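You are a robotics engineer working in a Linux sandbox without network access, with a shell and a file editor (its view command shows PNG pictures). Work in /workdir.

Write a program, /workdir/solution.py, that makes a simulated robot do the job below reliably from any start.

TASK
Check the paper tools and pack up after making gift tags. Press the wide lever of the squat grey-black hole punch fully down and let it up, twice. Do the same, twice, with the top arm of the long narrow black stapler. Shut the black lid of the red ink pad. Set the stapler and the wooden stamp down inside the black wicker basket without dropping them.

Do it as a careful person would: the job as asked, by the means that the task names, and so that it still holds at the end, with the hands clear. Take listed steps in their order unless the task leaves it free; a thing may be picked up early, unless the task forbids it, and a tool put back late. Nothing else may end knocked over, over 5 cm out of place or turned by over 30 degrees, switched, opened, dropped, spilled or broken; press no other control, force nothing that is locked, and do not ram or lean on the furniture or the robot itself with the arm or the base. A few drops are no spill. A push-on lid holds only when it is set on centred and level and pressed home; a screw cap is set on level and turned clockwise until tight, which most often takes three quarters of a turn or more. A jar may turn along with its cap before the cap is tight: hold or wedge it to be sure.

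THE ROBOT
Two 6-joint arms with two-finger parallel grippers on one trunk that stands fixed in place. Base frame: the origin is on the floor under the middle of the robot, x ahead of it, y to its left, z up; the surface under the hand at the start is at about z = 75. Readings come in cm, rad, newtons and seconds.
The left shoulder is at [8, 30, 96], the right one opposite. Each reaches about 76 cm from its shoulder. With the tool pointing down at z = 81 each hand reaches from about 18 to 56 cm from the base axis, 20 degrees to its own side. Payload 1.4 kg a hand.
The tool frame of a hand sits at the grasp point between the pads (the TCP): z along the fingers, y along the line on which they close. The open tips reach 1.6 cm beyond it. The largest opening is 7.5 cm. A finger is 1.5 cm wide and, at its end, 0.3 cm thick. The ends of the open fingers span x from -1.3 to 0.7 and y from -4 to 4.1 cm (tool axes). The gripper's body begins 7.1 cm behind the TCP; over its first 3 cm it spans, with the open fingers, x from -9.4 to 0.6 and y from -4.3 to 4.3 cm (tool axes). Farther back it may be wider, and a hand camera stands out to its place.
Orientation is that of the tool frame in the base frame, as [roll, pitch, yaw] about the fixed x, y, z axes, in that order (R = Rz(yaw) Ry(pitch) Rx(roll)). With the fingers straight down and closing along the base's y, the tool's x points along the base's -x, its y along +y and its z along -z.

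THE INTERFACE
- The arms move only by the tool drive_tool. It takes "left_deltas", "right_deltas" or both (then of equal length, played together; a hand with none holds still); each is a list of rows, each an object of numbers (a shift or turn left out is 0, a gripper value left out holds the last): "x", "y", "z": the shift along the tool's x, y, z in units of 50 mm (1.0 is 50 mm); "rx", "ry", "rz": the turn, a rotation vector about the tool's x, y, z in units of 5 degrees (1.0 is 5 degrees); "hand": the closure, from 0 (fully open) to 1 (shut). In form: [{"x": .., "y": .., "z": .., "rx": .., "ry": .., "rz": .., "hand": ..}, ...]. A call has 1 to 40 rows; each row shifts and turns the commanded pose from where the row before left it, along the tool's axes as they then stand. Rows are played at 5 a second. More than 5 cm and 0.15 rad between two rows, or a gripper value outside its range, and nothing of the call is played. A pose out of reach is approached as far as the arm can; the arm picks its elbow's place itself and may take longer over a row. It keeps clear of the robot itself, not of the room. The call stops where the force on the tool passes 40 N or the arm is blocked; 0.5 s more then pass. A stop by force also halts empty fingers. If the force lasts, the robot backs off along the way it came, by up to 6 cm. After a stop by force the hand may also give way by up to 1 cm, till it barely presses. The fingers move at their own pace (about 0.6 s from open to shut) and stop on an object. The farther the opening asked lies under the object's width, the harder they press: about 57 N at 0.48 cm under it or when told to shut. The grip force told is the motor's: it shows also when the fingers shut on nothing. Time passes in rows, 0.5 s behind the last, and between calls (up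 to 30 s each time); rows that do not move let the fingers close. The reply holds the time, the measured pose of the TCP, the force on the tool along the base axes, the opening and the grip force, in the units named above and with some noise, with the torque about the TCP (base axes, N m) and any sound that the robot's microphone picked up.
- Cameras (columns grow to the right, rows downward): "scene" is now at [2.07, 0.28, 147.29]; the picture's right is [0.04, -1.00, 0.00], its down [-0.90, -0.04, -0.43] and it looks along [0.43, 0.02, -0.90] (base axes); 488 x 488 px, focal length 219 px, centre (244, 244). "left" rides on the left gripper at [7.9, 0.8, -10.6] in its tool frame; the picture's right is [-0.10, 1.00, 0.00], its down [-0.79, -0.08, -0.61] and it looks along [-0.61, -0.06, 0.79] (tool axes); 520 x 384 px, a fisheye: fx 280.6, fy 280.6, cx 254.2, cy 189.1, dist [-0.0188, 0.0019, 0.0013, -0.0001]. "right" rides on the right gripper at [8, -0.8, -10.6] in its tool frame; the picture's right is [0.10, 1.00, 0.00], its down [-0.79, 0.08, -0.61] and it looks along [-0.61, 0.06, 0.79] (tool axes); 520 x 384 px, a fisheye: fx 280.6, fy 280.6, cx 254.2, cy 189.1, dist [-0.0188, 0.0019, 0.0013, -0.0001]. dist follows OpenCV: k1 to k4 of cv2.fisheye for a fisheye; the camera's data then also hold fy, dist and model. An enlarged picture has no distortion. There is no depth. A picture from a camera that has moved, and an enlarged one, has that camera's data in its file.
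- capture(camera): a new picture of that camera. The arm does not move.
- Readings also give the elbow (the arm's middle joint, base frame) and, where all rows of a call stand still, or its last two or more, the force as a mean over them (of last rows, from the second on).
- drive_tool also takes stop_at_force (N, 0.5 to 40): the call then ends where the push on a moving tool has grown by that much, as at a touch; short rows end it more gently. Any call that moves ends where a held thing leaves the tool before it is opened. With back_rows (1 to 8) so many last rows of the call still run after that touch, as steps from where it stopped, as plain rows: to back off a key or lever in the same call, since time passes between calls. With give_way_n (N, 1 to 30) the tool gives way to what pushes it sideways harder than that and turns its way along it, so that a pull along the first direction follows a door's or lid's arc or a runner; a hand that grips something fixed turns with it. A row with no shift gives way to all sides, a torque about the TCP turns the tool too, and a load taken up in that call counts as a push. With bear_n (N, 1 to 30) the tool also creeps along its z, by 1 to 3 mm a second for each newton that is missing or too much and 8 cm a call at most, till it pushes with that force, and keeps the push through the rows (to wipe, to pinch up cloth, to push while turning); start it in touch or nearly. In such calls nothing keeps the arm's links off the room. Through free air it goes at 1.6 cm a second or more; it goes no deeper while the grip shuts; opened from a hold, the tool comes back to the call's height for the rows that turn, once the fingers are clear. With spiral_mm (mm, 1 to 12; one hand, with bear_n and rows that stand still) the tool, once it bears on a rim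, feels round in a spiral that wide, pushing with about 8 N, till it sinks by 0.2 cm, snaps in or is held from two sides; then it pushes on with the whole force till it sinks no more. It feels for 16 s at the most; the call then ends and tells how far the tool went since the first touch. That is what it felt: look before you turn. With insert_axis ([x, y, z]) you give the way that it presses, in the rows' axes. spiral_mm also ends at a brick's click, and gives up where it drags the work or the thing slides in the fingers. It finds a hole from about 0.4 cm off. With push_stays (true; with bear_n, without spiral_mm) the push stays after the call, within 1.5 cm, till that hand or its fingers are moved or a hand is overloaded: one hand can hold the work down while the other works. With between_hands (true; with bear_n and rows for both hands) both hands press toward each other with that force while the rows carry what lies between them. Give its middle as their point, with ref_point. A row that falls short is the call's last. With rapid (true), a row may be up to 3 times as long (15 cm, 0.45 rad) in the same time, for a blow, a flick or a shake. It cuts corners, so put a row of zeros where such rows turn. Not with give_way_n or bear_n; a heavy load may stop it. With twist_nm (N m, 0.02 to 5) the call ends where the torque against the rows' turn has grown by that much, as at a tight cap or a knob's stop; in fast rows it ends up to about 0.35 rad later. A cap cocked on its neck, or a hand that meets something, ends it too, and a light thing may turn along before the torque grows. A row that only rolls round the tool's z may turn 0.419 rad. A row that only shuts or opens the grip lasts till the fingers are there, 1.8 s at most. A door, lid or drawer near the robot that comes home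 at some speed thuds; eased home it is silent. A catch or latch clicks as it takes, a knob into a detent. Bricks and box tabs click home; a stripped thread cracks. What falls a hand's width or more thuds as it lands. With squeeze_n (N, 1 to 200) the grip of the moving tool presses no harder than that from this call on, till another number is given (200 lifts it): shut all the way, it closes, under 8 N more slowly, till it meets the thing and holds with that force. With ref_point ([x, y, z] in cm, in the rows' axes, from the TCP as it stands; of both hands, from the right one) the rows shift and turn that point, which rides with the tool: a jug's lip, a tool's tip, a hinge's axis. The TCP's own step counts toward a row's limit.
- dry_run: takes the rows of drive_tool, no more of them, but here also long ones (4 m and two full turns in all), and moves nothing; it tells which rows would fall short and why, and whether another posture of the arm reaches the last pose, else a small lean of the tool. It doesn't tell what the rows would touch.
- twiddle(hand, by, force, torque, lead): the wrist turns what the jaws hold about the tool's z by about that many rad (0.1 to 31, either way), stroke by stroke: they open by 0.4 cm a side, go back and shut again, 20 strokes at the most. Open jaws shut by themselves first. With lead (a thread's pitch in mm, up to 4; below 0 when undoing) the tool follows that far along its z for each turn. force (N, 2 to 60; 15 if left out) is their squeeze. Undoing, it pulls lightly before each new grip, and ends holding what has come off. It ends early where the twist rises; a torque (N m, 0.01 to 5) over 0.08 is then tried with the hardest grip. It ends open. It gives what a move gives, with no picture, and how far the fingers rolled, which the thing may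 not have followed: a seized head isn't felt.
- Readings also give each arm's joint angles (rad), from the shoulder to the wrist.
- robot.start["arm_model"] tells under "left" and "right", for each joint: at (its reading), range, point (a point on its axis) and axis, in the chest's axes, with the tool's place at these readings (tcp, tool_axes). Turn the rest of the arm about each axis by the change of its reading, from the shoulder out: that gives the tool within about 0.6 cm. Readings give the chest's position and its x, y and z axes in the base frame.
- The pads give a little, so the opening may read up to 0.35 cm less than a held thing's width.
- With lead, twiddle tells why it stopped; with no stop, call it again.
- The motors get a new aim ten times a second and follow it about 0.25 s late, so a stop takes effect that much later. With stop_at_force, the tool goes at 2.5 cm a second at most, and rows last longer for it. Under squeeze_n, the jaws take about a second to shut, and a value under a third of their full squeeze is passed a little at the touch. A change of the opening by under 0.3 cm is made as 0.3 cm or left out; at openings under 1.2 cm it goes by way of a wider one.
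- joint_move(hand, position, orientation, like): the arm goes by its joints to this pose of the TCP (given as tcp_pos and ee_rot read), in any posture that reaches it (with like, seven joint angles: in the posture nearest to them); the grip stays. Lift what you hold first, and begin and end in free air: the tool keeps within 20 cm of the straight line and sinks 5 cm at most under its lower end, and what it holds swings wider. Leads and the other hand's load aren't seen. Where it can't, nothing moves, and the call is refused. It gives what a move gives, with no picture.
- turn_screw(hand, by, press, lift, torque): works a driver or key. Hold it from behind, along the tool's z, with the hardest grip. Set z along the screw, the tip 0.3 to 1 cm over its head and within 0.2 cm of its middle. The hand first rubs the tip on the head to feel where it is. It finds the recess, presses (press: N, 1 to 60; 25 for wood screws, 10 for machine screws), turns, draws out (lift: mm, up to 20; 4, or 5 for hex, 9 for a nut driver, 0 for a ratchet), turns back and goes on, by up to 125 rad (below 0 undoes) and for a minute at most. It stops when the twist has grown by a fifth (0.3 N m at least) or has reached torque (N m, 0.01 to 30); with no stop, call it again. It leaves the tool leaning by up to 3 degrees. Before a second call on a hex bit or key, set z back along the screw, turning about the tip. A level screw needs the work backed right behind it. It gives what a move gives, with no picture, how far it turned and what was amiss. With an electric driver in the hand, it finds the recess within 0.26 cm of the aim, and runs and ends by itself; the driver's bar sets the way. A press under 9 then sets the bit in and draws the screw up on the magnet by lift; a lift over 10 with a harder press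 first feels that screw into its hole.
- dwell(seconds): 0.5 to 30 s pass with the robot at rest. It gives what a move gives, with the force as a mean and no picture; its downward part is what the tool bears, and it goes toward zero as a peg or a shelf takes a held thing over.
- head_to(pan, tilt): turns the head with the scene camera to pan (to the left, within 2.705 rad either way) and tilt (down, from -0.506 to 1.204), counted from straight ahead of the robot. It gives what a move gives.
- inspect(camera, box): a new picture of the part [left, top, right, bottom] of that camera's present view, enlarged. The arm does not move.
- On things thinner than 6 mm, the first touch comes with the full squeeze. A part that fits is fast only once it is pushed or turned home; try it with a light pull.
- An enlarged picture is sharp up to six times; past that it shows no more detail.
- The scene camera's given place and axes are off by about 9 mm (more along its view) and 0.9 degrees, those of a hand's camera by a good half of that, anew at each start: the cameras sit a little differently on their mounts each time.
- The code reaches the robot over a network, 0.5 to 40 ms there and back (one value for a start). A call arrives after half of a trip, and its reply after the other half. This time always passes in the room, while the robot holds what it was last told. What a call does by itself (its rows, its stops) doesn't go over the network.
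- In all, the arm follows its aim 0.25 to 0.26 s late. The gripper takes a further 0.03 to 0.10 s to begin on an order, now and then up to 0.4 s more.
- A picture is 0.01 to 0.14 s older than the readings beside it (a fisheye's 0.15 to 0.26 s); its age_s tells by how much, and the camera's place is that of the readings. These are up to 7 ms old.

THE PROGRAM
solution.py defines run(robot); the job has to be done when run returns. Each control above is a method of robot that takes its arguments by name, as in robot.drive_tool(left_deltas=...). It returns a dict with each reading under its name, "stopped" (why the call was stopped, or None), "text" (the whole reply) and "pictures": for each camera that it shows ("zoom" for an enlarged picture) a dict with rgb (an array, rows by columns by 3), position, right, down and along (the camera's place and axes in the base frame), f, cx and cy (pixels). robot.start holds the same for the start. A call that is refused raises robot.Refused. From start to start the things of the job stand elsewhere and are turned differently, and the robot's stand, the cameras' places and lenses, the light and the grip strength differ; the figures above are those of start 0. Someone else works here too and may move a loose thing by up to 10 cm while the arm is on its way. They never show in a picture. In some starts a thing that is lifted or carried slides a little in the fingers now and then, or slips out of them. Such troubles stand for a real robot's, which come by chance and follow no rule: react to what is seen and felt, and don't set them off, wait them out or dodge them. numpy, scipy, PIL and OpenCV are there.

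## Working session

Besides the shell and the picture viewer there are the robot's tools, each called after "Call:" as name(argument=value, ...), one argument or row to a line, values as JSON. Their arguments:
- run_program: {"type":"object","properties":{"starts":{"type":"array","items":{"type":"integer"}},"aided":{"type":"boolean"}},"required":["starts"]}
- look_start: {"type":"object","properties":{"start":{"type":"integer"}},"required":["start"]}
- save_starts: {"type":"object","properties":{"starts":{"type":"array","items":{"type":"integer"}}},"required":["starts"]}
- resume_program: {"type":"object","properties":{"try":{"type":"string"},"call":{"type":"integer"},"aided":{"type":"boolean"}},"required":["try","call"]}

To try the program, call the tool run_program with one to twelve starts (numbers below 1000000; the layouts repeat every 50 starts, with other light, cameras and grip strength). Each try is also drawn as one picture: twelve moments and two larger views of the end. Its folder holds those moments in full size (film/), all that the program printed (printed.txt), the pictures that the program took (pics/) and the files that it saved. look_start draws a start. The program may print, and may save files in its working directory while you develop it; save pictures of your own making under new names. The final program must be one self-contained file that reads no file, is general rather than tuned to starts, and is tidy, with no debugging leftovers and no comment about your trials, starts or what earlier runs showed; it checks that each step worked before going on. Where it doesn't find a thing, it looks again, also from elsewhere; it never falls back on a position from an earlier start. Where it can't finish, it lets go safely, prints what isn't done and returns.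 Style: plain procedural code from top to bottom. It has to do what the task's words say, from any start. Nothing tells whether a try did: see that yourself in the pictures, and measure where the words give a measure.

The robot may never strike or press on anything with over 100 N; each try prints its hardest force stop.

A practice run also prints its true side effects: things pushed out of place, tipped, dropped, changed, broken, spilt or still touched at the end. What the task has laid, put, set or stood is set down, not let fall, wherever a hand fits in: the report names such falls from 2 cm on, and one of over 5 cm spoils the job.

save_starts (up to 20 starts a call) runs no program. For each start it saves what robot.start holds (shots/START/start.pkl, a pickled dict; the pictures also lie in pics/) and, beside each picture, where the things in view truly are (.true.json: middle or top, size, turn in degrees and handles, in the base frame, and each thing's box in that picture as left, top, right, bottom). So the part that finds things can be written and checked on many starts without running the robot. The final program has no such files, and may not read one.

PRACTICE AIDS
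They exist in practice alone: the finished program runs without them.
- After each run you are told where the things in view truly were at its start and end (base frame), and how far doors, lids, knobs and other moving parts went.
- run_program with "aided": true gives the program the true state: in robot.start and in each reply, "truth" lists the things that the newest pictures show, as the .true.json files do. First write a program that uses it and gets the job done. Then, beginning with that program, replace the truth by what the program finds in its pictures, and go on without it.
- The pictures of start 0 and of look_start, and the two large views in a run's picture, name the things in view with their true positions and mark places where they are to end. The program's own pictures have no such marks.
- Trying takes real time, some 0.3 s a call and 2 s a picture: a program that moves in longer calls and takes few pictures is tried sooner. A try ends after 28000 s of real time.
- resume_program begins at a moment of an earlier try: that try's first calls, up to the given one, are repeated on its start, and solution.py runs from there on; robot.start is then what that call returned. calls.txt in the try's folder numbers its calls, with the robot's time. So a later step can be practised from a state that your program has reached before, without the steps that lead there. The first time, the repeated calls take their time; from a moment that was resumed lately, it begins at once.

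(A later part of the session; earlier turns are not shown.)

```bash
cd /workdir; ls -la . dev; wc -l dev/*.py
```

```text
.:
total 40
drwxr-xr-x  7 agent agent 4096 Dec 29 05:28 .
drwxr-xr-x 22 root  root  4096 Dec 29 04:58 ..
drwxr-xr-x  2 agent agent 4096 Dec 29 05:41 dev
drwxr-xr-x  2 agent agent 4096 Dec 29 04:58 pics
drwxr-xr-x 18 agent agent 4096 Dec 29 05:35 runs
drwxr-xr-x 32 agent agent 4096 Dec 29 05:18 shots
-rw-r--r--  1 agent agent 5077 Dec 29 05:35 solution.py
drwxr-xr-x  3 agent agent 4096 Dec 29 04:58 start0

dev:
total 226232
drwxr-xr-x 2 agent agent      4096 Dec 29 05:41 .
drwxr-xr-x 7 agent agent      4096 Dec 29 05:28 ..
-rw-r--r-- 1 agent agent      3480 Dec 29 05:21 base.py
-rw-r--r-- 1 agent agent      1357 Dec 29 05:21 e1.py
-rw-r--r-- 1 agent agent      1166 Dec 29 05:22 e2.py
-rw-r--r-- 1 agent agent      1074 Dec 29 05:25 e3.py
-rw-r--r-- 1 agent agent      1577 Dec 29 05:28 e4.py
-rw-r--r-- 1 agent agent      1597 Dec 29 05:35 e5.py
-rw-r--r-- 1 agent agent      3310 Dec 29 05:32 fingerfit.py
-rw-r--r-- 1 agent agent   2817334 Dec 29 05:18 m0.png
-rw-r--r-- 1 agent agent   2814405 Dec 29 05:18 m1.png
-rw-r--r-- 1 agent agent   1383510 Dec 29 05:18 m2.png
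-rw-r--r-- 1 agent agent       582 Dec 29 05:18 mont.py
-rw-r--r-- 1 agent agent      8908 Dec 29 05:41 p1_arm.py
-rw-r--r-- 1 agent agent     26105 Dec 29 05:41 p2_see.py
-rw-r--r-- 1 agent agent 219746613 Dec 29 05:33 shapefit.pkl
-rw-r--r-- 1 agent agent     10428 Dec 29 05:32 shapefit.py
-rw-r--r-- 1 agent agent       797 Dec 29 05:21 sheet.py
-rw-r--r-- 1 agent agent       803 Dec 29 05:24 t1.py
-rw-r--r-- 1 agent agent       474 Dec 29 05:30 t2.py
-rw-r--r-- 1 agent agent      1349 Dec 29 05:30 t3.py
-rw-r--r-- 1 agent agent      1148 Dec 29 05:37 t4.py
-rw-r--r-- 1 agent agent      2734 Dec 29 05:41 t5.py
-rw-r--r-- 1 agent agent   3208647 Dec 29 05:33 v.png
-rw-r--r-- 1 agent agent   1558547 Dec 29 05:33 v2.png
   68 dev/base.py
   29 dev/e1.py
   22 dev/e2.py
   20 dev/e3.py
   29 dev/e4.py
   21 dev/e5.py
   54 dev/fingerfit.py
   12 dev/mont.py
  204 dev/p1_arm.py
  505 dev/p2_see.py
  155 dev/shapefit.py
   15 dev/sheet.py
   16 dev/t1.py
    9 dev/t2.py
   23 dev/t3.py
   18 dev/t4.py
   40 dev/t5.py
 1240 total
```

```bash
cd /workdir; cat dev/p1_arm.py
```

```text
"""Try the hole punch and the stapler, shut the ink pad, and pack the stapler and the stamp.

Things are found by fitting the outlines of simple solid models to the pictures: first
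from the head, then from the working hand just before it touches them. Hand poses are
chosen among many candidates by reach and by clearance. Lengths are in cm.
"""
import cv2
import numpy as np
from scipy.ndimage import distance_transform_edt, map_coordinates
from scipy.spatial.transform import Rotation

PUNCH, STAPLER, PAD, STAMP, BASKET = "hole punch", "stapler", "ink pad", "stamp", "basket"
HANDS = ("left", "right")
TABLE = 75.0
UP = np.array([0.0, 0.0, 1.0])

# The arms. Joints are taken as: swing, shoulder, elbow, wrist pitch, wrist yaw, roll.
SWING_AXIS = {"left": np.array([6.0, 30.0, 96.0]), "right": np.array([6.0, -30.0, 96.0])}
SHOULDER_OUT, UPPER_ARM, FOREARM, WRIST, ELBOW_ZERO = 2.0, 26.4, 25.22, 7.4, 0.2401
WRIST_TO_TCP = np.array([4.41, 0.0, 16.62])
JOINT_LOW = np.array([-2.5, -1.53, ELBOW_ZERO, -1.53, -1.53, -2.05])
JOINT_HIGH = np.array([2.5, 2.05, 3.05, 1.53, 1.53, 2.05])
JOINT_STIFFNESS = np.array([80.0, 80.0, 80.0, 11.0, 10.0, 10.0])  # N m / rad
FINGERTIP = np.array([0.0, 0.0, 1.6])
WIDE_OPEN = 7.5


# ---------------------------------------------------------------- geometry

def turn(vector):
    """Rotation matrices from rotation vectors."""
    vector = np.asarray(vector, float)
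    return Rotation.from_rotvec(vector.reshape(-1, 3)).as_matrix().reshape(vector.shape + (3,))


def about(axis, angle):
    """Rotation matrices about the x, y or z axis (0, 1, 2)."""
    return turn(np.multiply.outer(angle, np.eye(3)[axis]))


def turn_between(first, second):
    """The rotation vector, in the axes of first, that leads to second."""
    return Rotation.from_matrix(first.T @ second).as_rotvec()


def unit(vector):
    return vector / np.linalg.norm(vector, axis=-1, keepdims=True)


def ramp(value, zero_at, one_at):
    return np.clip((value - zero_at) / (one_at - zero_at), 0, 1)


def grid(*axes):
    """All combinations of the given values, one to a row."""
    return np.stack(np.meshgrid(*axes, indexing="ij"), -1).reshape(-1, len(axes)).astype(float)


def attitude(heading, pitch, lean):
    """Tool orientation: fingers pitched from straight down toward the heading, then leant sideways."""
    return about(2, heading) @ about(0, lean) @ about(1, np.pi - np.asarray(pitch))


def bearing(hand, point):
    """The direction in which the arm sees a point."""
    offset = np.asarray(point)[..., :2] - SWING_AXIS[hand][:2]
    return np.arctan2(offset[..., 1], offset[..., 0])


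def joints_for(hand, pos, rot):
    """Joint angles for tool poses; poses out of reach get a straight elbow."""
    wrist = pos - rot @ WRIST_TO_TCP
    swing = bearing(hand, wrist)
    local = about(2, -swing) @ rot
    yaw = np.arcsin(np.clip(local[..., 1, 2], -1, 1))
    slope = np.arctan2(local[..., 0, 2], local[..., 2, 2]) % (2 * np.pi)
    roll = np.arctan2(local[..., 1, 0], local[..., 1, 1])
    offset = wrist - SWING_AXIS[hand]
    out = np.hypot(offset[..., 0], offset[..., 1]) - SHOULDER_OUT - WRIST * np.sin(slope)
    up = offset[..., 2] - WRIST * np.cos(slope)
    cosine = (out ** 2 + up ** 2 - UPPER_ARM ** 2 - FOREARM ** 2) / (2 * UPPER_ARM * FOREARM)
    bend = np.arccos(np.clip(cosine, -1, 1))
    shoulder = np.arctan2(out, up) - np.arctan2(FOREARM * np.sin(bend), UPPER_ARM + FOREARM * np.cos(bend))
    elbow = bend + ELBOW_ZERO
    return np.stack([swing, shoulder, elbow, slope - shoulder - elbow, yaw, roll], -1)


def links_for(hand, joints):
    """The elbow, the wrist's pitch axis, the wrist's centre and the wrist's axes."""
    swing, shoulder, elbow, pitch = np.moveaxis(joints[..., :4], -1, 0)
    plane = about(2, swing)
    at_elbow = SWING_AXIS[hand] + SHOULDER_OUT * plane[..., 0] + UPPER_ARM * (plane @ about(1, shoulder))[..., 2]
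    at_pitch = at_elbow + FOREARM * (plane @ about(1, shoulder + elbow - ELBOW_ZERO))[..., 2]
    axes = plane @ about(1, shoulder + elbow + pitch)
    return at_elbow, at_pitch, at_pitch + WRIST * axes[..., 2], axes


def pose_for(hand, joints):
    """Tool poses for joint angles."""
    _, _, wrist, axes = links_for(hand, joints)
    rot = axes @ about(0, -joints[..., 4]) @ about(2, joints[..., 5])
    return wrist + rot @ WRIST_TO_TCP, rot


def joint_room(joints):
    """The least angle that any joint has left to its end; a stretched elbow counts as an end."""
    room = np.minimum(joints - JOINT_LOW, JOINT_HIGH - joints)
    room[..., 2] = np.minimum((joints[..., 2] - ELBOW_ZERO - 0.08) / 2.5, room[..., 2])
    return room.min(-1)


def hand_points(width):
    """Balls (x, y, z, radius; tool axes) that fill a gripper opened to this width."""
    balls = []
    finger = [(1.4, 0.4, -0.4, 0.3), (0.0, 0.5, -1.8, 0.6), (-1.5, 0.5, -3.3, 1.1),
              (-3.0, 0.5, -5.2, 1.9), (-4.6, 0.5, -8.8, 2.8), (-6.8, 0.5, -9.0, 2.8)]
    for z, near, far, thick in finger:
        for x in np.linspace(near, far, int((near - far) / 2.5) + 2):
            outer = thick * (1 - 0.4 * (near - x) / (near - far))
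            balls += [(x, side * (width / 2 + outer - 0.2), z, 0.2) for side in (1, -1)]
    balls += [(x, y, -8.3, 1.3) for x in (-0.4, -4.4, -8.4) for y in (-3.3, 0, 3.3)]
    balls += [(-4.4, 0, -11.5, 3.2), (-4.4, 0, -15, 3.2), (-8.5, 0, -11, 1.8)]
    balls += [(x, 0, -11.9, 1.1) for x in (1, 3.5, 6)] + [(8.7, y, -11.5, 1.7) for y in (-0.7, 0.7)]
    return np.array(balls)


def arm_points(hand, pos, rot, balls):
    """Centres and radii of the given tool balls and of the arm's links, for many poses."""
    elbow, pitch, wrist, axes = links_for(hand, joints_for(hand, pos, rot))
    links = [elbow + (pitch - elbow) * share for share in np.linspace(0, 1, 7)]
    links += [wrist, wrist - 5.5 * axes[..., 0], (wrist + pitch) / 2]
    centres = np.concatenate([pos[:, None] + balls[:, :3] @ rot.transpose(0, 2, 1), np.stack(links, 1)], 1)
    return centres, np.r_[balls[:, 3], 5.0, [3.6] * 5, 4.2, 4.0, 4.0, 4.0]


# ---------------------------------------------------------------- moving

def pose_of(job, hand):
    """The tool's pose as last read."""
    reading = job["reading"]
    return np.array(reading[hand + "_tcp_pos"]), Rotation.from_euler("xyz", reading[hand + "_ee_rot"]).as_matrix()


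def opening_of(job, hand):
    return job["reading"][hand + "_gripper_width"]


def drive(job, hand, rows, **options):
    """Play rows on one arm. False if the robot stopped them early."""
    for first in range(0, len(rows), 40):
        job["reading"] = job["robot"].drive_tool(**{hand + "_deltas": rows[first:first + 40]}, **options)
        if job["reading"]["stopped"]:
            job["aim"][hand] = pose_of(job, hand)
            return False
    return True


def follow(job, hand, poses, pace=2.5, **options):
    """Lead the commanded pose through the given poses, at most pace cm to a row."""
    pos, rot = job["aim"][hand]
    rows = []
    for next_pos, next_rot in poses:
        spin = turn_between(rot, next_rot)
        count = int(max(np.linalg.norm(next_pos - pos) / pace, np.linalg.norm(spin) / 0.1)) + 1
        for index in range(count):
            shift = (rot @ turn(spin * index / count)).T @ (next_pos - pos) / count
            values = np.r_[shift, np.degrees(spin) / count] / 5
            rows.append(dict(zip(("x", "y", "z", "rx", "ry", "rz"), values.tolist())))
        pos, rot = next_pos, next_rot
    job["aim"][hand] = (pos, rot)
    return drive(job, hand, rows + [{"z": 0.0}], **options)


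def settle(job, hand, pos, tolerance=0.2):
    """Make up for sag and friction until the tool reads as being at pos."""
    for _ in range(3):
        miss = pos - pose_of(job, hand)[0]
        if np.linalg.norm(miss) < tolerance:
            break
        aim_pos, aim_rot = job["aim"][hand]
        follow(job, hand, [(aim_pos + 0.7 * np.clip(miss, -1, 1), aim_rot)], pace=0.4)


def set_opening(job, hand, width):
    drive(job, hand, [{"hand": float(np.clip(1 - width / WIDE_OPEN, 0, 1))}, {"z": 0.0}])


def pushing_aim(hand, pos, rot, force):
    """The command under which the springy arm, held at this pose, pushes down with this force."""
    joints = joints_for(hand, pos, rot)
    nudged_pos, nudged_rot = pose_for(hand, joints + 1e-4 * np.vstack([np.zeros(6), np.eye(6)]))
    height = (nudged_pos + nudged_rot @ FINGERTIP)[:, 2] / 100
    torque = -force * (height[1:] - height[0]) / 1e-4
    return pose_for(hand, joints + torque / JOINT_STIFFNESS)


def push_down(job, hand, rot, force):
    """Push straight down with the fingertips where they are. Gives their height, and False at a stop."""
    pos, now_rot = pose_of(job, hand)
    tip = pos + now_rot @ FINGERTIP
    ran = follow(job, hand, [pushing_aim(hand, tip - rot @ FINGERTIP, rot, force)], pace=0.5)
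    pos, now_rot = pose_of(job, hand)
    return (pos + now_rot @ FINGERTIP)[2], ran
```

```bash
cd /workdir; cat dev/p2_see.py
```

```text
# ---------------------------------------------------------------- the things' shapes
# A shape is a list of convex parts, each given by its corners. The origin is under the
# middle of the foot. x points to the punch's grip, the stapler's hinge, the pad's hinge.

LID_HINGE, LID_LENGTH, LID_THICK = np.array([3.6, 0.0, 1.0]), 6.95, 0.8
BASKET_FOOT, BASKET_RIM, BASKET_HEIGHT, BASKET_FLOOR = np.array([16.3, 11.2]), np.array([18.4, 13.4]), 14.2, 0.9
KNOB = np.array([0.0, 0.0, 5.8])


def slab(x_from, x_to, half_width, radius, *heights):
    """A rectangle with round corners at each of the heights."""
    return np.array([[x + way * radius * np.cos(a), side * (half_width - radius + radius * np.sin(a)), z]
                     for x, way in ((x_to - radius, 1), (x_from + radius, -1)) for side in (1, -1)
                     for a in np.radians([0, 30, 60, 90]) for z in heights])


def rings(*radius_and_height):
    return np.array([[r * np.cos(a), r * np.sin(a), z] for r, z in radius_and_height
                     for a in np.radians(np.arange(0, 360, 20))])


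def stapler_shape():
    arm = [[x, side * share * half, low + (top - low) * rise]
           for x, half, low, top in [(-6.8, 0.8, 4.2, 5.3), (-6.2, 1.48, 4.4, 5.75), (-4.5, 1.67, 4.3, 5.9),
                                     (0, 1.77, 3.85, 5.6), (4, 1.66, 3.45, 4.85), (6.7, 1.56, 2.95, 4.15),
                                     (7.2, 1.0, 2.8, 3.7)]
           for side in (1, -1) for share, rise in ((1, 0), (1, 0.55), (0.75, 0.9), (0.35, 1))]
    foot = np.vstack([slab(-7.5, 7.5, 1.9, 1.2, 0.15, 0.45), slab(-7.3, 7.3, 1.7, 1.2, 0.7)])
    return [foot, slab(3.8, 6.6, 1.3, 0.2, 0.5, 3.2), np.array(arm)]


def punch_shape():
    cuts = [[[x + bulge * (1 - share ** 2), side * share * 5.3, top - drop] for side in (1, -1)
             for share, drop in ((1, 0.9), (1, 0.35), (0.8, 0.05), (0.45, 0), (0.15, 0))]
            for x, top, bulge in [(-2.95, 4.3, 0), (-0.7, 5.8, 0), (2.15, 6.9, 0), (4.3, 7.3, 0.3)]]
    foot = np.vstack([slab(-5.25, 5.25, 5.75, 1.05, 0.15, 1.05), slab(-5, 5, 5.5, 1.05, 1.4)])
    return [foot, slab(-4.5, -0.5, 5.0, 0.4, 1, 3.6)] + [np.array(a + b) for a, b in zip(cuts, cuts[1:])]


def pad_shape(lid_angle):
    tray = np.vstack([slab(-3.55, 3.55, 5.5, 0.4, 0.05, 1.0), slab(-3.1, 3.1, 5.05, 0.1, 1.35)])
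    lid = slab(-LID_LENGTH, 0.05, 5.45, 0.4, 0, LID_THICK)
    return [tray, lid @ about(1, lid_angle).T + LID_HINGE]


def stamp_shape():
    knob = rings((0.62, 4.0), (1.42, 5.7), (1.41, 6.3), (1.32, 6.6), (1.08, 6.87), (0.7, 7.08), (0.25, 7.2))
    return [slab(-2.6, 2.6, 1.6, 0.15, 0.2, 1.6), rings((0.62, 1.6), (0.62, 4.2)), knob]


def basket_shape():
    return [np.vstack([slab(-16.4, 16.4, 11.35, 2.1, 0.2), slab(-18.4, 18.4, 13.4, 2.35, 13.0, 13.8),
                       slab(-17.9, 17.9, 12.9, 2.35, BASKET_HEIGHT)])]


def finger_shape(width):
    """Both fingers as the hand's camera sees them, in tool axes."""
    parts = []
    for side in (1, -1):
        cuts = [[[x, side * (width / 2 + y), z] for x, y in ((near, inner), (near, outer), (far, inner), (far, inner + 0.15))]
                for z, near, far, inner, outer in [(1.56, 0.4, -0.5, 0.16, 0.27), (0.99, 0.58, -0.46, -0.03, 0.29),
                                                   (-1.44, 0.68, -2.27, -0.03, 0.63), (-4.47, 0.64, -5.79, 0.31, 1.92),
                                                   (-6.01, 0.72, -9.0, 0.3, 2.43)]]
        parts += [np.array(a + b) for a, b in zip(cuts, cuts[1:])]
    return parts


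SHAPES = {BASKET: basket_shape(), PAD: pad_shape(np.radians(100)), PUNCH: punch_shape(),
          STAPLER: stapler_shape(), STAMP: stamp_shape()}
COLOUR = {BASKET: "weave", PAD: "solid", PUNCH: "solid", STAPLER: "solid", STAMP: "wood"}

# Ways to rest on the table: the rotation and the origin's height. The first is upright.
UPRIGHT = (np.eye(3), 0.0)
RESTS = {STAPLER: [UPRIGHT, (about(0, np.pi / 2), 1.9), (about(0, -np.pi / 2), 1.9)],
         STAMP: [UPRIGHT, (about(0, np.radians(92)), 1.65), (about(1, np.radians(104)), 2.9)]}


def new_thing(name, x, y, yaw, rest=UPRIGHT):
    return {"name": name, "shape": SHAPES[name], "colour": COLOUR[name],
            "pos": np.array([x, y, TABLE + rest[1]]), "rot": about(2, yaw) @ rest[0]}


def parts_of(thing):
    return [part @ thing["rot"].T + thing["pos"] for part in thing["shape"]]


def middle_of(thing):
    corners = np.vstack(thing["shape"])
    return thing["pos"] + thing["rot"] @ (corners.min(0) + corners.max(0)) / 2


def shifted(thing, x, y, yaw):
    """A copy of the thing, slid over the table and turned about its middle."""
    middle, spin = middle_of(thing), about(2, yaw)
    return dict(thing, pos=middle + spin @ (thing["pos"] - middle) + [x, y, 0], rot=spin @ thing["rot"])


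def is_upright(thing):
    return thing["rot"][2, 2] > 0.9


# ---------------------------------------------------------------- pictures

def project(view, points):
    """Pixel places of points in the base frame."""
    offset = points - view["position"]
    x, y, z = offset @ view["right"], offset @ view["down"], offset @ view["along"]
    if view.get("model") == "fisheye":
        aside = np.hypot(x, y) + 1e-9
        angle = np.arctan2(aside, z)
        scale = angle * np.polyval(np.r_[view["dist"][::-1], 1], angle ** 2) / aside
    else:
        scale = 1 / np.maximum(z, 1e-3)
    return np.stack([view["cx"] + view["f"] * scale * x, view["cy"] + view.get("fy", view["f"]) * scale * y], -1)


def sample(image, pixels, outside=np.nan):
    return map_coordinates(image, [pixels[..., 1], pixels[..., 0]], order=1, cval=outside)


def pixels_per_cm(view, point):
    return view["f"] / np.linalg.norm(point - view["position"], axis=-1)


def corrected(view, error, pivot):
    """The view with its camera turned by error[3:] about the pivot and shifted by error[:3]."""
    spin = turn(error[3:])
    return dict(view, position=pivot + spin @ (view["position"] - pivot) + error[:3],
                right=spin @ view["right"], down=spin @ view["down"], along=spin @ view["along"])


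def colour_maps(rgb):
    """How much each pixel is yellow cloth, wood, red ink, dark, or anything solid but wood."""
    image = cv2.GaussianBlur(rgb.astype(np.float32), (0, 0), 0.7)
    red, green, blue = np.moveaxis(image, -1, 0)
    hue = np.degrees(np.arctan2(1.732 * (green - blue), 2 * red - green - blue))
    bright = image.max(2)
    chroma = bright - image.min(2)
    saturation = chroma / (bright + 8)
    plain_cloth = (hue > 40) & (hue < 70) & (saturation > 0.5) & (bright > 90)
    hue -= np.median(hue[plain_cloth]) if plain_cloth.sum() > 500 else 49
    yellow = np.minimum(red, green) - blue
    yellow_near = cv2.dilate(yellow, np.ones((5, 5), np.uint8))
    cloth = np.minimum.reduce([ramp(yellow / np.maximum(yellow_near, 1), 0.3, 0.7), ramp(saturation, 0.38, 0.5),
                               ramp(hue, -12, -6), ramp(hue, 26, 18), ramp(yellow, 18, 38)])
    wood = np.minimum.reduce([ramp(hue, -6, -12), ramp(hue, -28, -23), ramp(chroma, 28, 45)])
    solid = np.clip(1 - cloth - wood, 0, 1) * ramp(image.min(2), 200, 170)
    return {"cloth": cloth, "wood": wood, "solid": solid, "dark": ramp(bright, 130, 80) * (1 - cloth),
            "red": ramp(hue, -36, -41) * ramp(hue, -75, -65) * ramp(chroma, 40, 60),
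            "weave": cv2.morphologyEx(solid, cv2.MORPH_CLOSE, np.ones((7, 7), np.uint8))}


def silhouette(view, parts, margin):
    """A mask of what convex parts cover in the picture, grown by the margin in cm."""
    mask = np.zeros(view["rgb"].shape[:2], np.uint8)
    for part in parts:
        if ((part - view["position"]) @ view["along"]).min() > 1:
            hull = cv2.convexHull(np.clip(project(view, part), -3000, 3000).round().astype(np.int32))
            cv2.fillConvexPoly(mask, hull, 1)
            cv2.polylines(mask, [hull], True, 1, int(2 * margin * pixels_per_cm(view, part.mean(0))) + 1)
    return mask > 0


def own_hand_mask(view, pos, rot, width):
    """Where a hand's camera sees its own gripper, or nothing at all."""
    body = [grid([x, x - 3.3], [y, y + 3.7], [-6, -9]) for x in (0.6, -2.7, -6) for y in (-7.4, -3.7, 0, 3.7)]
    heels = [grid([0.7, -6], [side * (width / 2 + 0.4), side * (width / 2 + 2.9)], [-4.6, -6]) for side in (1, -1)]
    mask = silhouette(view, [part @ rot.T + pos for part in finger_shape(width) + body + heels], 0.3)
    rows, columns = np.indices(mask.shape)
    return mask | (np.hypot(columns - view["cx"], rows - view["cy"]) > 0.97 * view["f"])


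def robot_mask(job, view):
    """Where the arms stand in a picture from the head."""
    mask = np.zeros(view["rgb"].shape[:2], np.uint8)
    for hand in HANDS:
        pos, rot = pose_of(job, hand)
        balls = np.vstack([hand_points(opening_of(job, hand)), job["load"][hand]])
        centres, radii = arm_points(hand, pos[None], rot[None], balls)
        upper_arm = np.linspace(SWING_AXIS[hand], links_for(hand, joints_for(hand, pos, rot))[0], 8)
        for centre, radius in zip(np.vstack([centres[0], upper_arm]), np.r_[radii, [5.0] * 8]):
            depth = (centre - view["position"]) @ view["along"]
            if depth > 5:
                place = np.clip(project(view, centre), -5000, 5000).astype(int).tolist()
                cv2.circle(mask, place, int((radius + 1.8) * view["f"] / depth), 1, -1)
    return mask > 0


def head_view(job, points, margin):
    """An enlarged picture from the head that holds the points, with a margin in cm."""
    whole = job["head_picture"]
    places = project(whole, points)
    half = np.ptp(places, axis=0).max() / 2 + margin * pixels_per_cm(whole, points.mean(0))
    middle = (places.min(0) + places.max(0)) / 2
    size = np.array(whole["rgb"].shape[1::-1])
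    box = np.r_[np.clip(middle - half, 0, size - 12), np.clip(middle + half, 12, size)].astype(int).tolist()
    view = job["robot"].inspect(camera="scene", box=box)["pictures"]["zoom"]
    view = corrected(view, job["head_error"], view["position"])
    return dict(view, hidden=robot_mask(job, view), **colour_maps(view["rgb"]))


def hand_view(job, hand):
    """A picture from a hand's camera, taken once the arm has come to rest."""
    drive(job, hand, [{"z": 0.0}])
    view = job["robot"].capture(camera=hand)["pictures"][hand]
    pos, rot = pose_of(job, hand)
    view = dict(view, position=view["position"] + rot @ job["mount_error"][hand])
    return dict(view, hidden=own_hand_mask(view, pos, rot, opening_of(job, hand)), **colour_maps(view["rgb"]))


# ---------------------------------------------------------------- fitting shapes to pictures

def outline(thing, eye, count):
    """Points on the thing's outline as seen from the eye, with their outward directions."""
    parts = parts_of(thing)
    sight = middle_of(thing) - eye
    distance = np.linalg.norm(sight)
    across = unit(np.cross(sight, [0.01, 1, 0.02]))
    axes = np.array([across, np.cross(sight / distance, across), sight / distance ** 2])
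    flat = [(part - eye) @ axes.T for part in parts]
    flat = [corners[:, :2] / np.maximum(corners[:, 2:], 0.05) for corners in flat]
    hulls = [cv2.convexHull(corners.astype(np.float32), returnPoints=False)[:, 0] for corners in flat]
    step = cv2.arcLength(cv2.convexHull(np.vstack(flat).astype(np.float32)), True) / count
    points, normals = [], []
    for index, (part, corners, hull) in enumerate(zip(parts, flat, hulls)):
        sides = corners[np.roll(hull, -1)] - corners[hull]
        run = np.r_[0, np.cumsum(np.linalg.norm(sides, axis=1))]
        along = np.arange(step / 2, run[-1], step)
        side = np.searchsorted(run, along, "right") - 1
        share = ((along - run[side]) / np.diff(run)[side])[:, None]
        normal = unit(sides[side][:, ::-1] * [1, -1])
        beside = corners[hull[side]] + share * sides[side] + 0.25 * normal
        free = np.ones(len(along), bool)
        for other in range(len(parts)):
            if other != index:
                rim = flat[other][hulls[other]]
                edge, offset = np.roll(rim, -1, 0) - rim, beside[:, None] - rim
                free &= (edge[:, 0] * offset[..., 1] - edge[:, 1] * offset[..., 0] < 0).any(1)
        points.append((part[hull[side]] * (1 - share) + part[np.roll(hull, -1)[side]] * share)[free])
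        normals.append(normal[free] @ axes[:2])
    return np.vstack(points), np.vstack(normals)


def colour_of(view, thing):
    """The map of the thing's colour, with NaN wherever the view is blocked."""
    return np.where(view["hidden"], np.nan, view[thing["colour"]]).astype(np.float32)


def likeness(view, colour, thing, shifts, band, count=70):
    """For each shift of the thing, how well its colour ends at its outline (0 to 1), within band cm."""
    points, normals = outline(thing, view["position"], count)
    inside = sample(colour, project(view, points - band * normals + shifts[:, None]))
    outside = sample(colour, project(view, points + band * normals + shifts[:, None]))
    return np.nan_to_num(inside * (1 - 0.7 * np.nan_to_num(outside, nan=0.5)), nan=0.4).mean(1)


def edge_gaps(view, colour, points, normals, reach):
    """Per outline point: pixels outward to the nearest edge, if one was found, if the place is in sight,
    and how the gap closes when the point shifts."""
    places = project(view, points)
    outward = unit(project(view, points + 0.05 * normals) - places)
    steps = np.arange(-reach - 3, reach + 3.01, 0.5)
    profile = sample(colour, places[:, None] + steps[:, None] * outward[:, None])
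    kernel = np.r_[np.linspace(0.3, 1, 6), 0, -np.linspace(1, 0.3, 6)] / 3.9
    fall = np.lib.stride_tricks.sliding_window_view(profile, 13, 1) @ kernel
    steps = steps[6:-6]
    in_sight = ~np.isnan(fall[:, len(steps) // 2])
    fall = np.nan_to_num(fall)
    best = np.argmax(fall * (1 - 0.3 * np.abs(steps) / reach), 1)
    peak = np.clip(best, 1, len(steps) - 2)
    before, at, after = (fall[np.arange(len(peak)), peak + k] for k in (-1, 0, 1))
    gaps = steps[peak] + 0.5 * np.clip((after - before) / (2 * np.maximum(2 * at - before - after, 1e-3)), -1, 1)
    slopes = np.stack([((project(view, points + 0.01 * axis) - places) * outward).sum(1) for axis in np.eye(3)], 1)
    return gaps, (at > 0.5) & (best == peak) & in_sight, in_sight, slopes / 0.01


def refine(sightings, camera_doubt=(0,) * 6, pivot=None, thing_doubt=(3, 3, 0.3)):
    """Fit things (x, y, yaw) and an error of the camera that they share to the edges in their views.
    Gives the things and the camera's error; the doubts tell how far each may be off."""
    pivot = sightings[0][0]["position"] if pivot is None else pivot
    doubt = np.maximum(np.r_[camera_doubt, np.tile(thing_doubt, len(sightings))], 1e-5)
    change = np.zeros(len(doubt))
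    colours = [colour_of(view, thing) for view, thing in sightings]
    for reach_cm in (1.0, 1.0, 0.7, 0.7, 0.5, 0.5, 0.35, 0.35, 0.35):
        normal_matrix, pull = np.diag(doubt ** -2), -change / doubt ** 2
        for index, (view, thing) in enumerate(sightings):
            own = slice(6 + 3 * index, 9 + 3 * index)
            view, thing = corrected(view, change[:6], pivot), shifted(thing, *change[own])
            points, normals = outline(thing, view["position"], 140)
            scale = pixels_per_cm(view, middle_of(thing))
            reach = max(reach_cm * scale, 2.5)
            gaps, found, _, slopes = edge_gaps(view, colours[index], points, normals, reach)
            jacobian = np.zeros((len(points), len(doubt)))
            jacobian[:, :6] = -np.c_[slopes, np.cross(points - pivot - change[:3], slopes)]
            jacobian[:, own] = np.c_[slopes[:, :2], np.cross(points - middle_of(thing), slopes)[:, 2]]
            weights = found / (1 + (gaps / (0.4 * reach)) ** 2) ** 2 / (0.2 * scale) ** 2
            normal_matrix += jacobian.T @ (jacobian * weights[:, None])
            pull += jacobian.T @ (weights * gaps)
        change += np.linalg.solve(normal_matrix, pull)
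    return [shifted(thing, *part) for (_, thing), part in zip(sightings, change[6:].reshape(-1, 3))], change[:6]


def agreement(view, thing, tolerance=0.25):
    """The share of the thing's outline in sight that lies on an edge, and the share that is in sight."""
    points, normals = outline(thing, view["position"], 140)
    allowed = max(tolerance * pixels_per_cm(view, middle_of(thing)), 1.2)
    gaps, found, in_sight, _ = edge_gaps(view, colour_of(view, thing), points, normals, 2 * allowed)
    return (found * np.exp(-(gaps / allowed) ** 2 / 2)).sum() / max(in_sight.sum(), 1), in_sight.mean()


def search_near(view, thing, distance, angle):
    """The best match for the thing within a distance and an angle of where it is thought to be."""
    colour = colour_of(view, thing)
    steps = np.arange(-distance, distance + 0.01, 0.5)
    shifts = grid(steps, steps, [0])
    best = []
    for yaw in np.radians(np.arange(-angle, angle + 1, 5)):
        scores = likeness(view, colour, shifted(thing, 0, 0, yaw), shifts, 0.45)
        scores -= 0.03 * np.linalg.norm(shifts, axis=1) / distance + 0.05 * abs(yaw)
        best.append((scores.max(), *shifts[scores.argmax(), :2], yaw))
    return shifted(thing, *max(best)[1:])


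def search_table(job, view, thing):
    """The best matches for a thing anywhere on the table, in any direction, best first."""
    colour = colour_of(view, thing)
    big = thing["name"] == BASKET
    step, band = (1.6, 1.3) if big else (0.5, 0.4) if thing["name"] == STAMP else (0.8, 0.65)
    middle = middle_of(thing)
    spots = grid(np.arange(22, 86, step), np.arange(-56, 66, step), [middle[2]])
    spots = spots[table_room(job, spots) > -1]
    patch = int(pixels_per_cm(view, spots.mean(0)) * (8 if big else 1.5)) + 1
    key = view["red"] if thing["name"] == PAD and thing["shape"] is SHAPES[PAD] else np.nan_to_num(colour)
    spots = spots[sample(cv2.blur(key, (patch, patch)), project(view, spots), 0) > (0.1 if key is view["red"] else 0.45)]
    tiles = np.unique(np.floor(spots / 20), axis=0, return_inverse=True)[1].ravel()
    matches = []
    for tile in np.unique(tiles):
        here = spots[tiles == tile]
        for yaw in np.radians(np.arange(0, 180, 6) if big else np.arange(0, 360, 10)):
            trial = shifted(thing, *(here.mean(0) - middle)[:2], yaw)
            scores = likeness(view, colour, trial, here - here.mean(0), band)
            matches.append((scores.max(), *(here[scores.argmax()] - middle)[:2], yaw))
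    best = []
    for match in sorted(matches, reverse=True):
        if len(best) < 3 and all(np.hypot(match[1] - m[1], match[2] - m[2]) > 4 for m in best):
            best.append(match)
    return [(score, shifted(thing, x, y, yaw)) for score, x, y, yaw in best]


# ---------------------------------------------------------------- keeping track of the table

ROOM_ORIGIN, ROOM_SIZE = np.array([5.0, -75.0, TABLE]), (100, 151, 46)  # a grid of 1 cm cells


def table_room(job, points):
    """How far points lie inside the table's edge."""
    return map_coordinates(job["table"], np.moveaxis((points - ROOM_ORIGIN)[..., :2], -1, 0), order=1, mode="nearest")


def floor_cells():
    return (grid(np.arange(ROOM_SIZE[0]), np.arange(ROOM_SIZE[1]), [0]) + ROOM_ORIGIN).reshape(*ROOM_SIZE[:2], 3)


def map_table(job):
    """Find the cloth-covered top in the head's whole picture."""
    view = corrected(job["head_picture"], job["head_error"], job["head_picture"]["position"])
    cloth = sample(colour_maps(view["rgb"])["cloth"], project(view, floor_cells()), 0) > 0.7
    cloth = cv2.morphologyEx(cloth.astype(np.uint8), cv2.MORPH_OPEN, np.ones((3, 3), np.uint8))
    top = np.zeros(cloth.shape, np.uint8)
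    if cloth.any():
        cv2.fillConvexPoly(top, cv2.convexHull(cv2.findNonZero(cloth)), 1)
    job["table"] = distance_transform_edt(top) - distance_transform_edt(1 - top)


def map_clutter(job, view):
    """Distances to whatever else stands on the table, taken to be as tall as it looks."""
    other = (view["solid"] + view["wood"] > 0.6) & ~view["hidden"]
    for thing in job["things"].values():
        other &= ~silhouette(view, parts_of(thing), 6.0 if thing["name"] == BASKET else 1.2)
    other = cv2.morphologyEx(other.astype(np.float32), cv2.MORPH_OPEN, np.ones((5, 5), np.uint8))
    other = cv2.dilate(other, np.ones((3, 3), np.uint8))
    cells = floor_cells()
    standing, height = job["table"] > 3, np.zeros(ROOM_SIZE[:2])
    for level in range(9):
        standing &= sample(other, project(view, cells + level * UP), 0) > 0.5
        height += standing
    height[standing] = 40
    filled = np.arange(ROOM_SIZE[2]) < height[..., None]
    filled[-1, -1, 0] = True
    job["clutter"] = distance_transform_edt(~filled).astype(np.float32) - 0.5


def without(view, things):
    """The view with these things counted as blocking it."""
    hidden = view["hidden"].copy()
    for thing in things:
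        hidden |= silhouette(view, parts_of(thing), 0.3)
    return dict(view, hidden=hidden)


def best_variant(view, thing):
    """Fit the thing both ways round and, for the pad, at each angle of the lid. Gives the score and the best."""
    variants = [thing] if thing["name"] == BASKET else [thing, shifted(thing, 0, 0, np.pi)]
    variants = [refine([(view, search_near(view, variant, 2.0, 10))])[0][0] for variant in variants]
    if thing["name"] == PAD:
        variants = [lid_fitted(view, variant) for variant in variants]
    scores = [agreement(view, variant, 0.15)[0] for variant in variants]
    best = variants[int(np.argmax(scores))]
    return agreement(view, best)[0], best


def lid_fitted(view, pad):
    """The pad with the angle of its lid as it shows in the view."""
    angles = np.radians(np.r_[0, 4, 8:150:6])
    trials = [dict(pad, shape=pad_shape(angle), lid=angle) for angle in angles]
    trials = sorted(trials, key=lambda trial: -agreement(view, trial, 0.4)[0])[:3]
    trials = [refine([(view, trial)])[0][0] for trial in trials]
    return max(trials, key=lambda trial: agreement(view, trial, 0.15)[0])


def discover(job, view, name, known):
    """Look for a thing all over the table and confirm it close up. Gives the close view and the thing, or None."""
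    starts = [new_thing(name, 0, 0, 0, rest) for rest in RESTS.get(name, [UPRIGHT])]
    if name == PAD:
        starts.append(dict(starts[0], shape=pad_shape(0.0)))
    found = []
    for start in starts:
        for likely, thing in search_table(job, without(view, known), start):
            if likely < 0.6 or (found and max(found, key=lambda entry: entry[0])[0] > 0.8):
                break
            close = without(head_view(job, np.vstack(parts_of(thing)), 3.5), known)
            score, thing = best_variant(close, thing)
            if agreement(close, thing)[1] > 0.4:
                found.append((score, close, thing))
        if found and max(entry[0] for entry in found) > 0.8:
            break
    best = max(found, key=lambda entry: entry[0], default=None)
    return best[1:] if best and best[0] > 0.55 else None


def survey(job):
    """Bring the places of all things on the table up to date, from the head."""
    view = head_view(job, grid([26, 84], [-46, 60], [TABLE]), 0)
    things, missing, close_views = job["things"], [], []
    for name in SHAPES:
        if name in things and name not in job["packed"]:
            clear = without(view, [thing for thing in things.values() if thing["name"] != name
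                                   and thing["name"] not in job["packed"]])
            thing = refine([(clear, search_near(clear, things[name], 1.5, 5))])[0][0]
            if agreement(clear, thing)[0] > 0.7:
                things[name] = thing
                continue
        if name not in job["packed"]:
            missing.append(name)
    for name in missing:
        things.pop(name, None)
    for name in missing:
        sighting = discover(job, view, name, list(things.values()))
        if sighting:
            things[name] = sighting[1]
            close_views.append(sighting)
    if len(close_views) >= 4 and not job["head_error"].any():
        fitted, job["head_error"] = refine(close_views, (0.01, 0.01, 0.8, 0.012, 0.012, 0))
        things.update({thing["name"]: thing for thing in fitted})
        view = corrected(view, job["head_error"], view["position"])
    map_clutter(job, view)


def calibrate_hand_camera(job, hand):
    """Find how the hand's camera sits on its mount from the outline of the open fingers."""
    view = dict(hand_view(job, hand))
    view["hidden"] = np.zeros_like(view["hidden"])
    pos, rot = pose_of(job, hand)
    fingers = {"shape": finger_shape(opening_of(job, hand)), "colour": "dark", "pos": pos, "rot": rot}
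    steps = np.arange(-1.8, 1.81, 0.3)
    shifts = grid(steps, steps[2:-2], steps) @ rot.T
    shift = shifts[likeness(view, view["dark"], fingers, shifts, 0.2).argmax()]
    view["position"] = view["position"] - shift
    error = refine([(view, fingers)], (0.6, 0.6, 0.6, 0, 0, 0), thing_doubt=(0, 0, 0))[1]
    if agreement(corrected(view, error, view["position"]), fingers, 0.1)[0] < 0.45:
        return False
    job["mount_error"][hand] = job["mount_error"][hand] + rot.T @ (error[:3] - shift)
    return True


def sight_from_hand(job, hand, thing):
    """The thing as the hand's camera finds it near its expected place, in the frame of the arm's
    readings, or None."""
    view = hand_view(job, hand)
    pos = pose_of(job, hand)[0]
    (seen,), error = refine([(view, search_near(view, thing, 4.0, 15))], (0, 0, 0.3, 0.05, 0.05, 0), pos)
    score, in_sight = agreement(corrected(view, error, pos), seen)
    if score < 0.55 or in_sight < 0.4:
        return None
    return dict(seen, pos=seen["pos"] - error[:3])


def align_head(job, expected, seen):
    """Shift the head's picture of the table toward where the hands find things."""
    job["head_misses"].append(job["head_error"][:2] + (middle_of(seen) - middle_of(expected))[:2])
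    shift = np.median(job["head_misses"], axis=0) - job["head_error"][:2]
    job["head_error"][:2] += shift
    job["things"] = {name: shifted(thing, *shift, 0) for name, thing in job["things"].items()}
```

```bash
cd /workdir; cat dev/t5.py; cat dev/sheet.py
```

```text
# offline perception test on recorded pictures
import sys,time,pickle; sys.path.insert(0,'/workdir/dev')
exec(open('/workdir/dev/p1_arm.py').read()+open('/workdir/dev/p2_see.py').read())
from sheet import sheet
TN={PUNCH:('hole punch',-90),STAPLER:('stapler',0),PAD:('ink pad',90),STAMP:('boo stamp',0),BASKET:('boo basket',0)}
class Fake:
    def __init__(s,L): s.L=L; s.sc=L[0][2]; s.n=0
    def inspect(s,camera,box):
        s.n+=1
        k=488/max(box[2]-box[0],box[3]-box[1]); sc=s.sc
        v=dict(sc,f=sc['f']*k,cx=(sc['cx']-box[0]+.5)*k-.5,cy=(sc['cy']-box[1]+.5)*k-.5)
        yy,xx=np.indices((488,488)).astype(np.float32); im=None
        for tag,cam,p,r in [s.L[0]]+[l for l in s.L[1:6]][::-1]:
            mx,my=((xx-v['cx'])/v['f']*p['f']+p['cx']).astype(np.float32),((yy-v['cy'])/v['f']*p['f']+p['cy']).astype(np.float32)
            src=cv2.GaussianBlur(p['rgb'],(0,0),.4*p['f']/v['f']) if p['f']>1.5*v['f'] else p['rgb']
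            w=cv2.remap(src,mx,my,cv2.INTER_LINEAR); ok=(mx>0)&(my>0)&(mx<src.shape[1]-1)&(my<src.shape[0]-1)
            im=w if im is None else np.where(ok[...,None],w,im)
        return {'pictures':{'zoom':dict(v,rgb=im)}}
    def drive_tool(s,**k): return s.cur[3]
    def capture(s,camera): return {'pictures':{camera:s.cur[2]}}
def err(th,T):
    t=T[TN[th['name']][0]]; y=(np.degrees(np.arctan2(th['rot'][1,0],th['rot'][0,0]))-t['yaw']-TN[th['name']][1]+180)%360-180
    if th['name'] in(STAMP,BASKET): y=(y+90)%180-90
    return f"{th['name'][-5:]} {(th['pos']-[*t['centre'][:2],75]).round(2)} {y:.1f}"
ims=[]
for s in (1,3,4,6,8,12,17,23):
    L=pickle.load(open(f'/workdir/runs/008_start{s}/log.pkl','rb')); T=L[-1][2]; rb=Fake(L)
    job=dict(robot=rb,reading=L[0][3],head_picture=L[0][2],head_error=np.zeros(6),things={},packed={},load={h:np.zeros((0,4)) for h in HANDS},mount_error={h:np.zeros(3) for h in HANDS},aim={})
    t0=time.time(); map_table(job); survey(job)
    print(s,round(time.time()-t0,1),rb.n,job['head_error'].round(3),np.degrees(job['things'][PAD]['lid']),'|'.join(err(t,T) for t in job['things'].values()))
    n=rb.n; survey(job); assert rb.n==n+1
    ims.append(cv2.resize(np.dstack([np.clip(job['clutter'][::-1,::-1,k]*40,0,255) for k in(1,6,20)]).astype(np.uint8)//2+(job['table'][::-1,::-1,None]>0).astype(np.uint8)*127,None,fx=3,fy=3,interpolation=0))
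    done=set()
    for l in L[6:-1]:
        rb.cur=l; job['reading']=l[3]; h=l[1]; name=[k for k in TN if TN[k][0]==l[0]][0]
        if h not in done:
            if calibrate_hand_camera(job,h): done.add(h)
            print('    cal',h in done,job['mount_error'][h].round(2))
        seen=sight_from_hand(job,h,job['things'][name]); print('   ',h,seen and err(seen,T))
sheet(ims,cols=4,w=400,h=270)
import sys,glob,cv2,numpy as np,os
def sheet(files,out='/workdir/dev/v.png',cols=3,w=488,h=None):
    ims=[]
    h=h or w
    for f in files:
        im=cv2.imread(f) if isinstance(f,str) else f
        s=min(w/im.shape[1],h/im.shape[0]); im=cv2.resize(im,None,fx=s,fy=s,interpolation=cv2.INTER_AREA)
        c=np.zeros((h,w,3),np.uint8); c[:im.shape[0],:im.shape[1]]=im[:h,:w]
        if isinstance(f,str): cv2.putText(c,os.path.basename(f)[:-4],(3,14),0,0.5,(255,0,0),1)
        ims.append(c)
    while len(ims)%cols: ims.append(ims[0]*0)
    cv2.imwrite(out,np.vstack([np.hstack(ims[i:i+cols]) for i in range(0,len(ims),cols)]))
if __name__=='__main__':
    cols=int(os.environ.get('C',3)); w=int(os.environ.get('W',488)); h=int(os.environ.get('H',w))
    sheet(sys.argv[1:],cols=cols,w=w,h=h)
```

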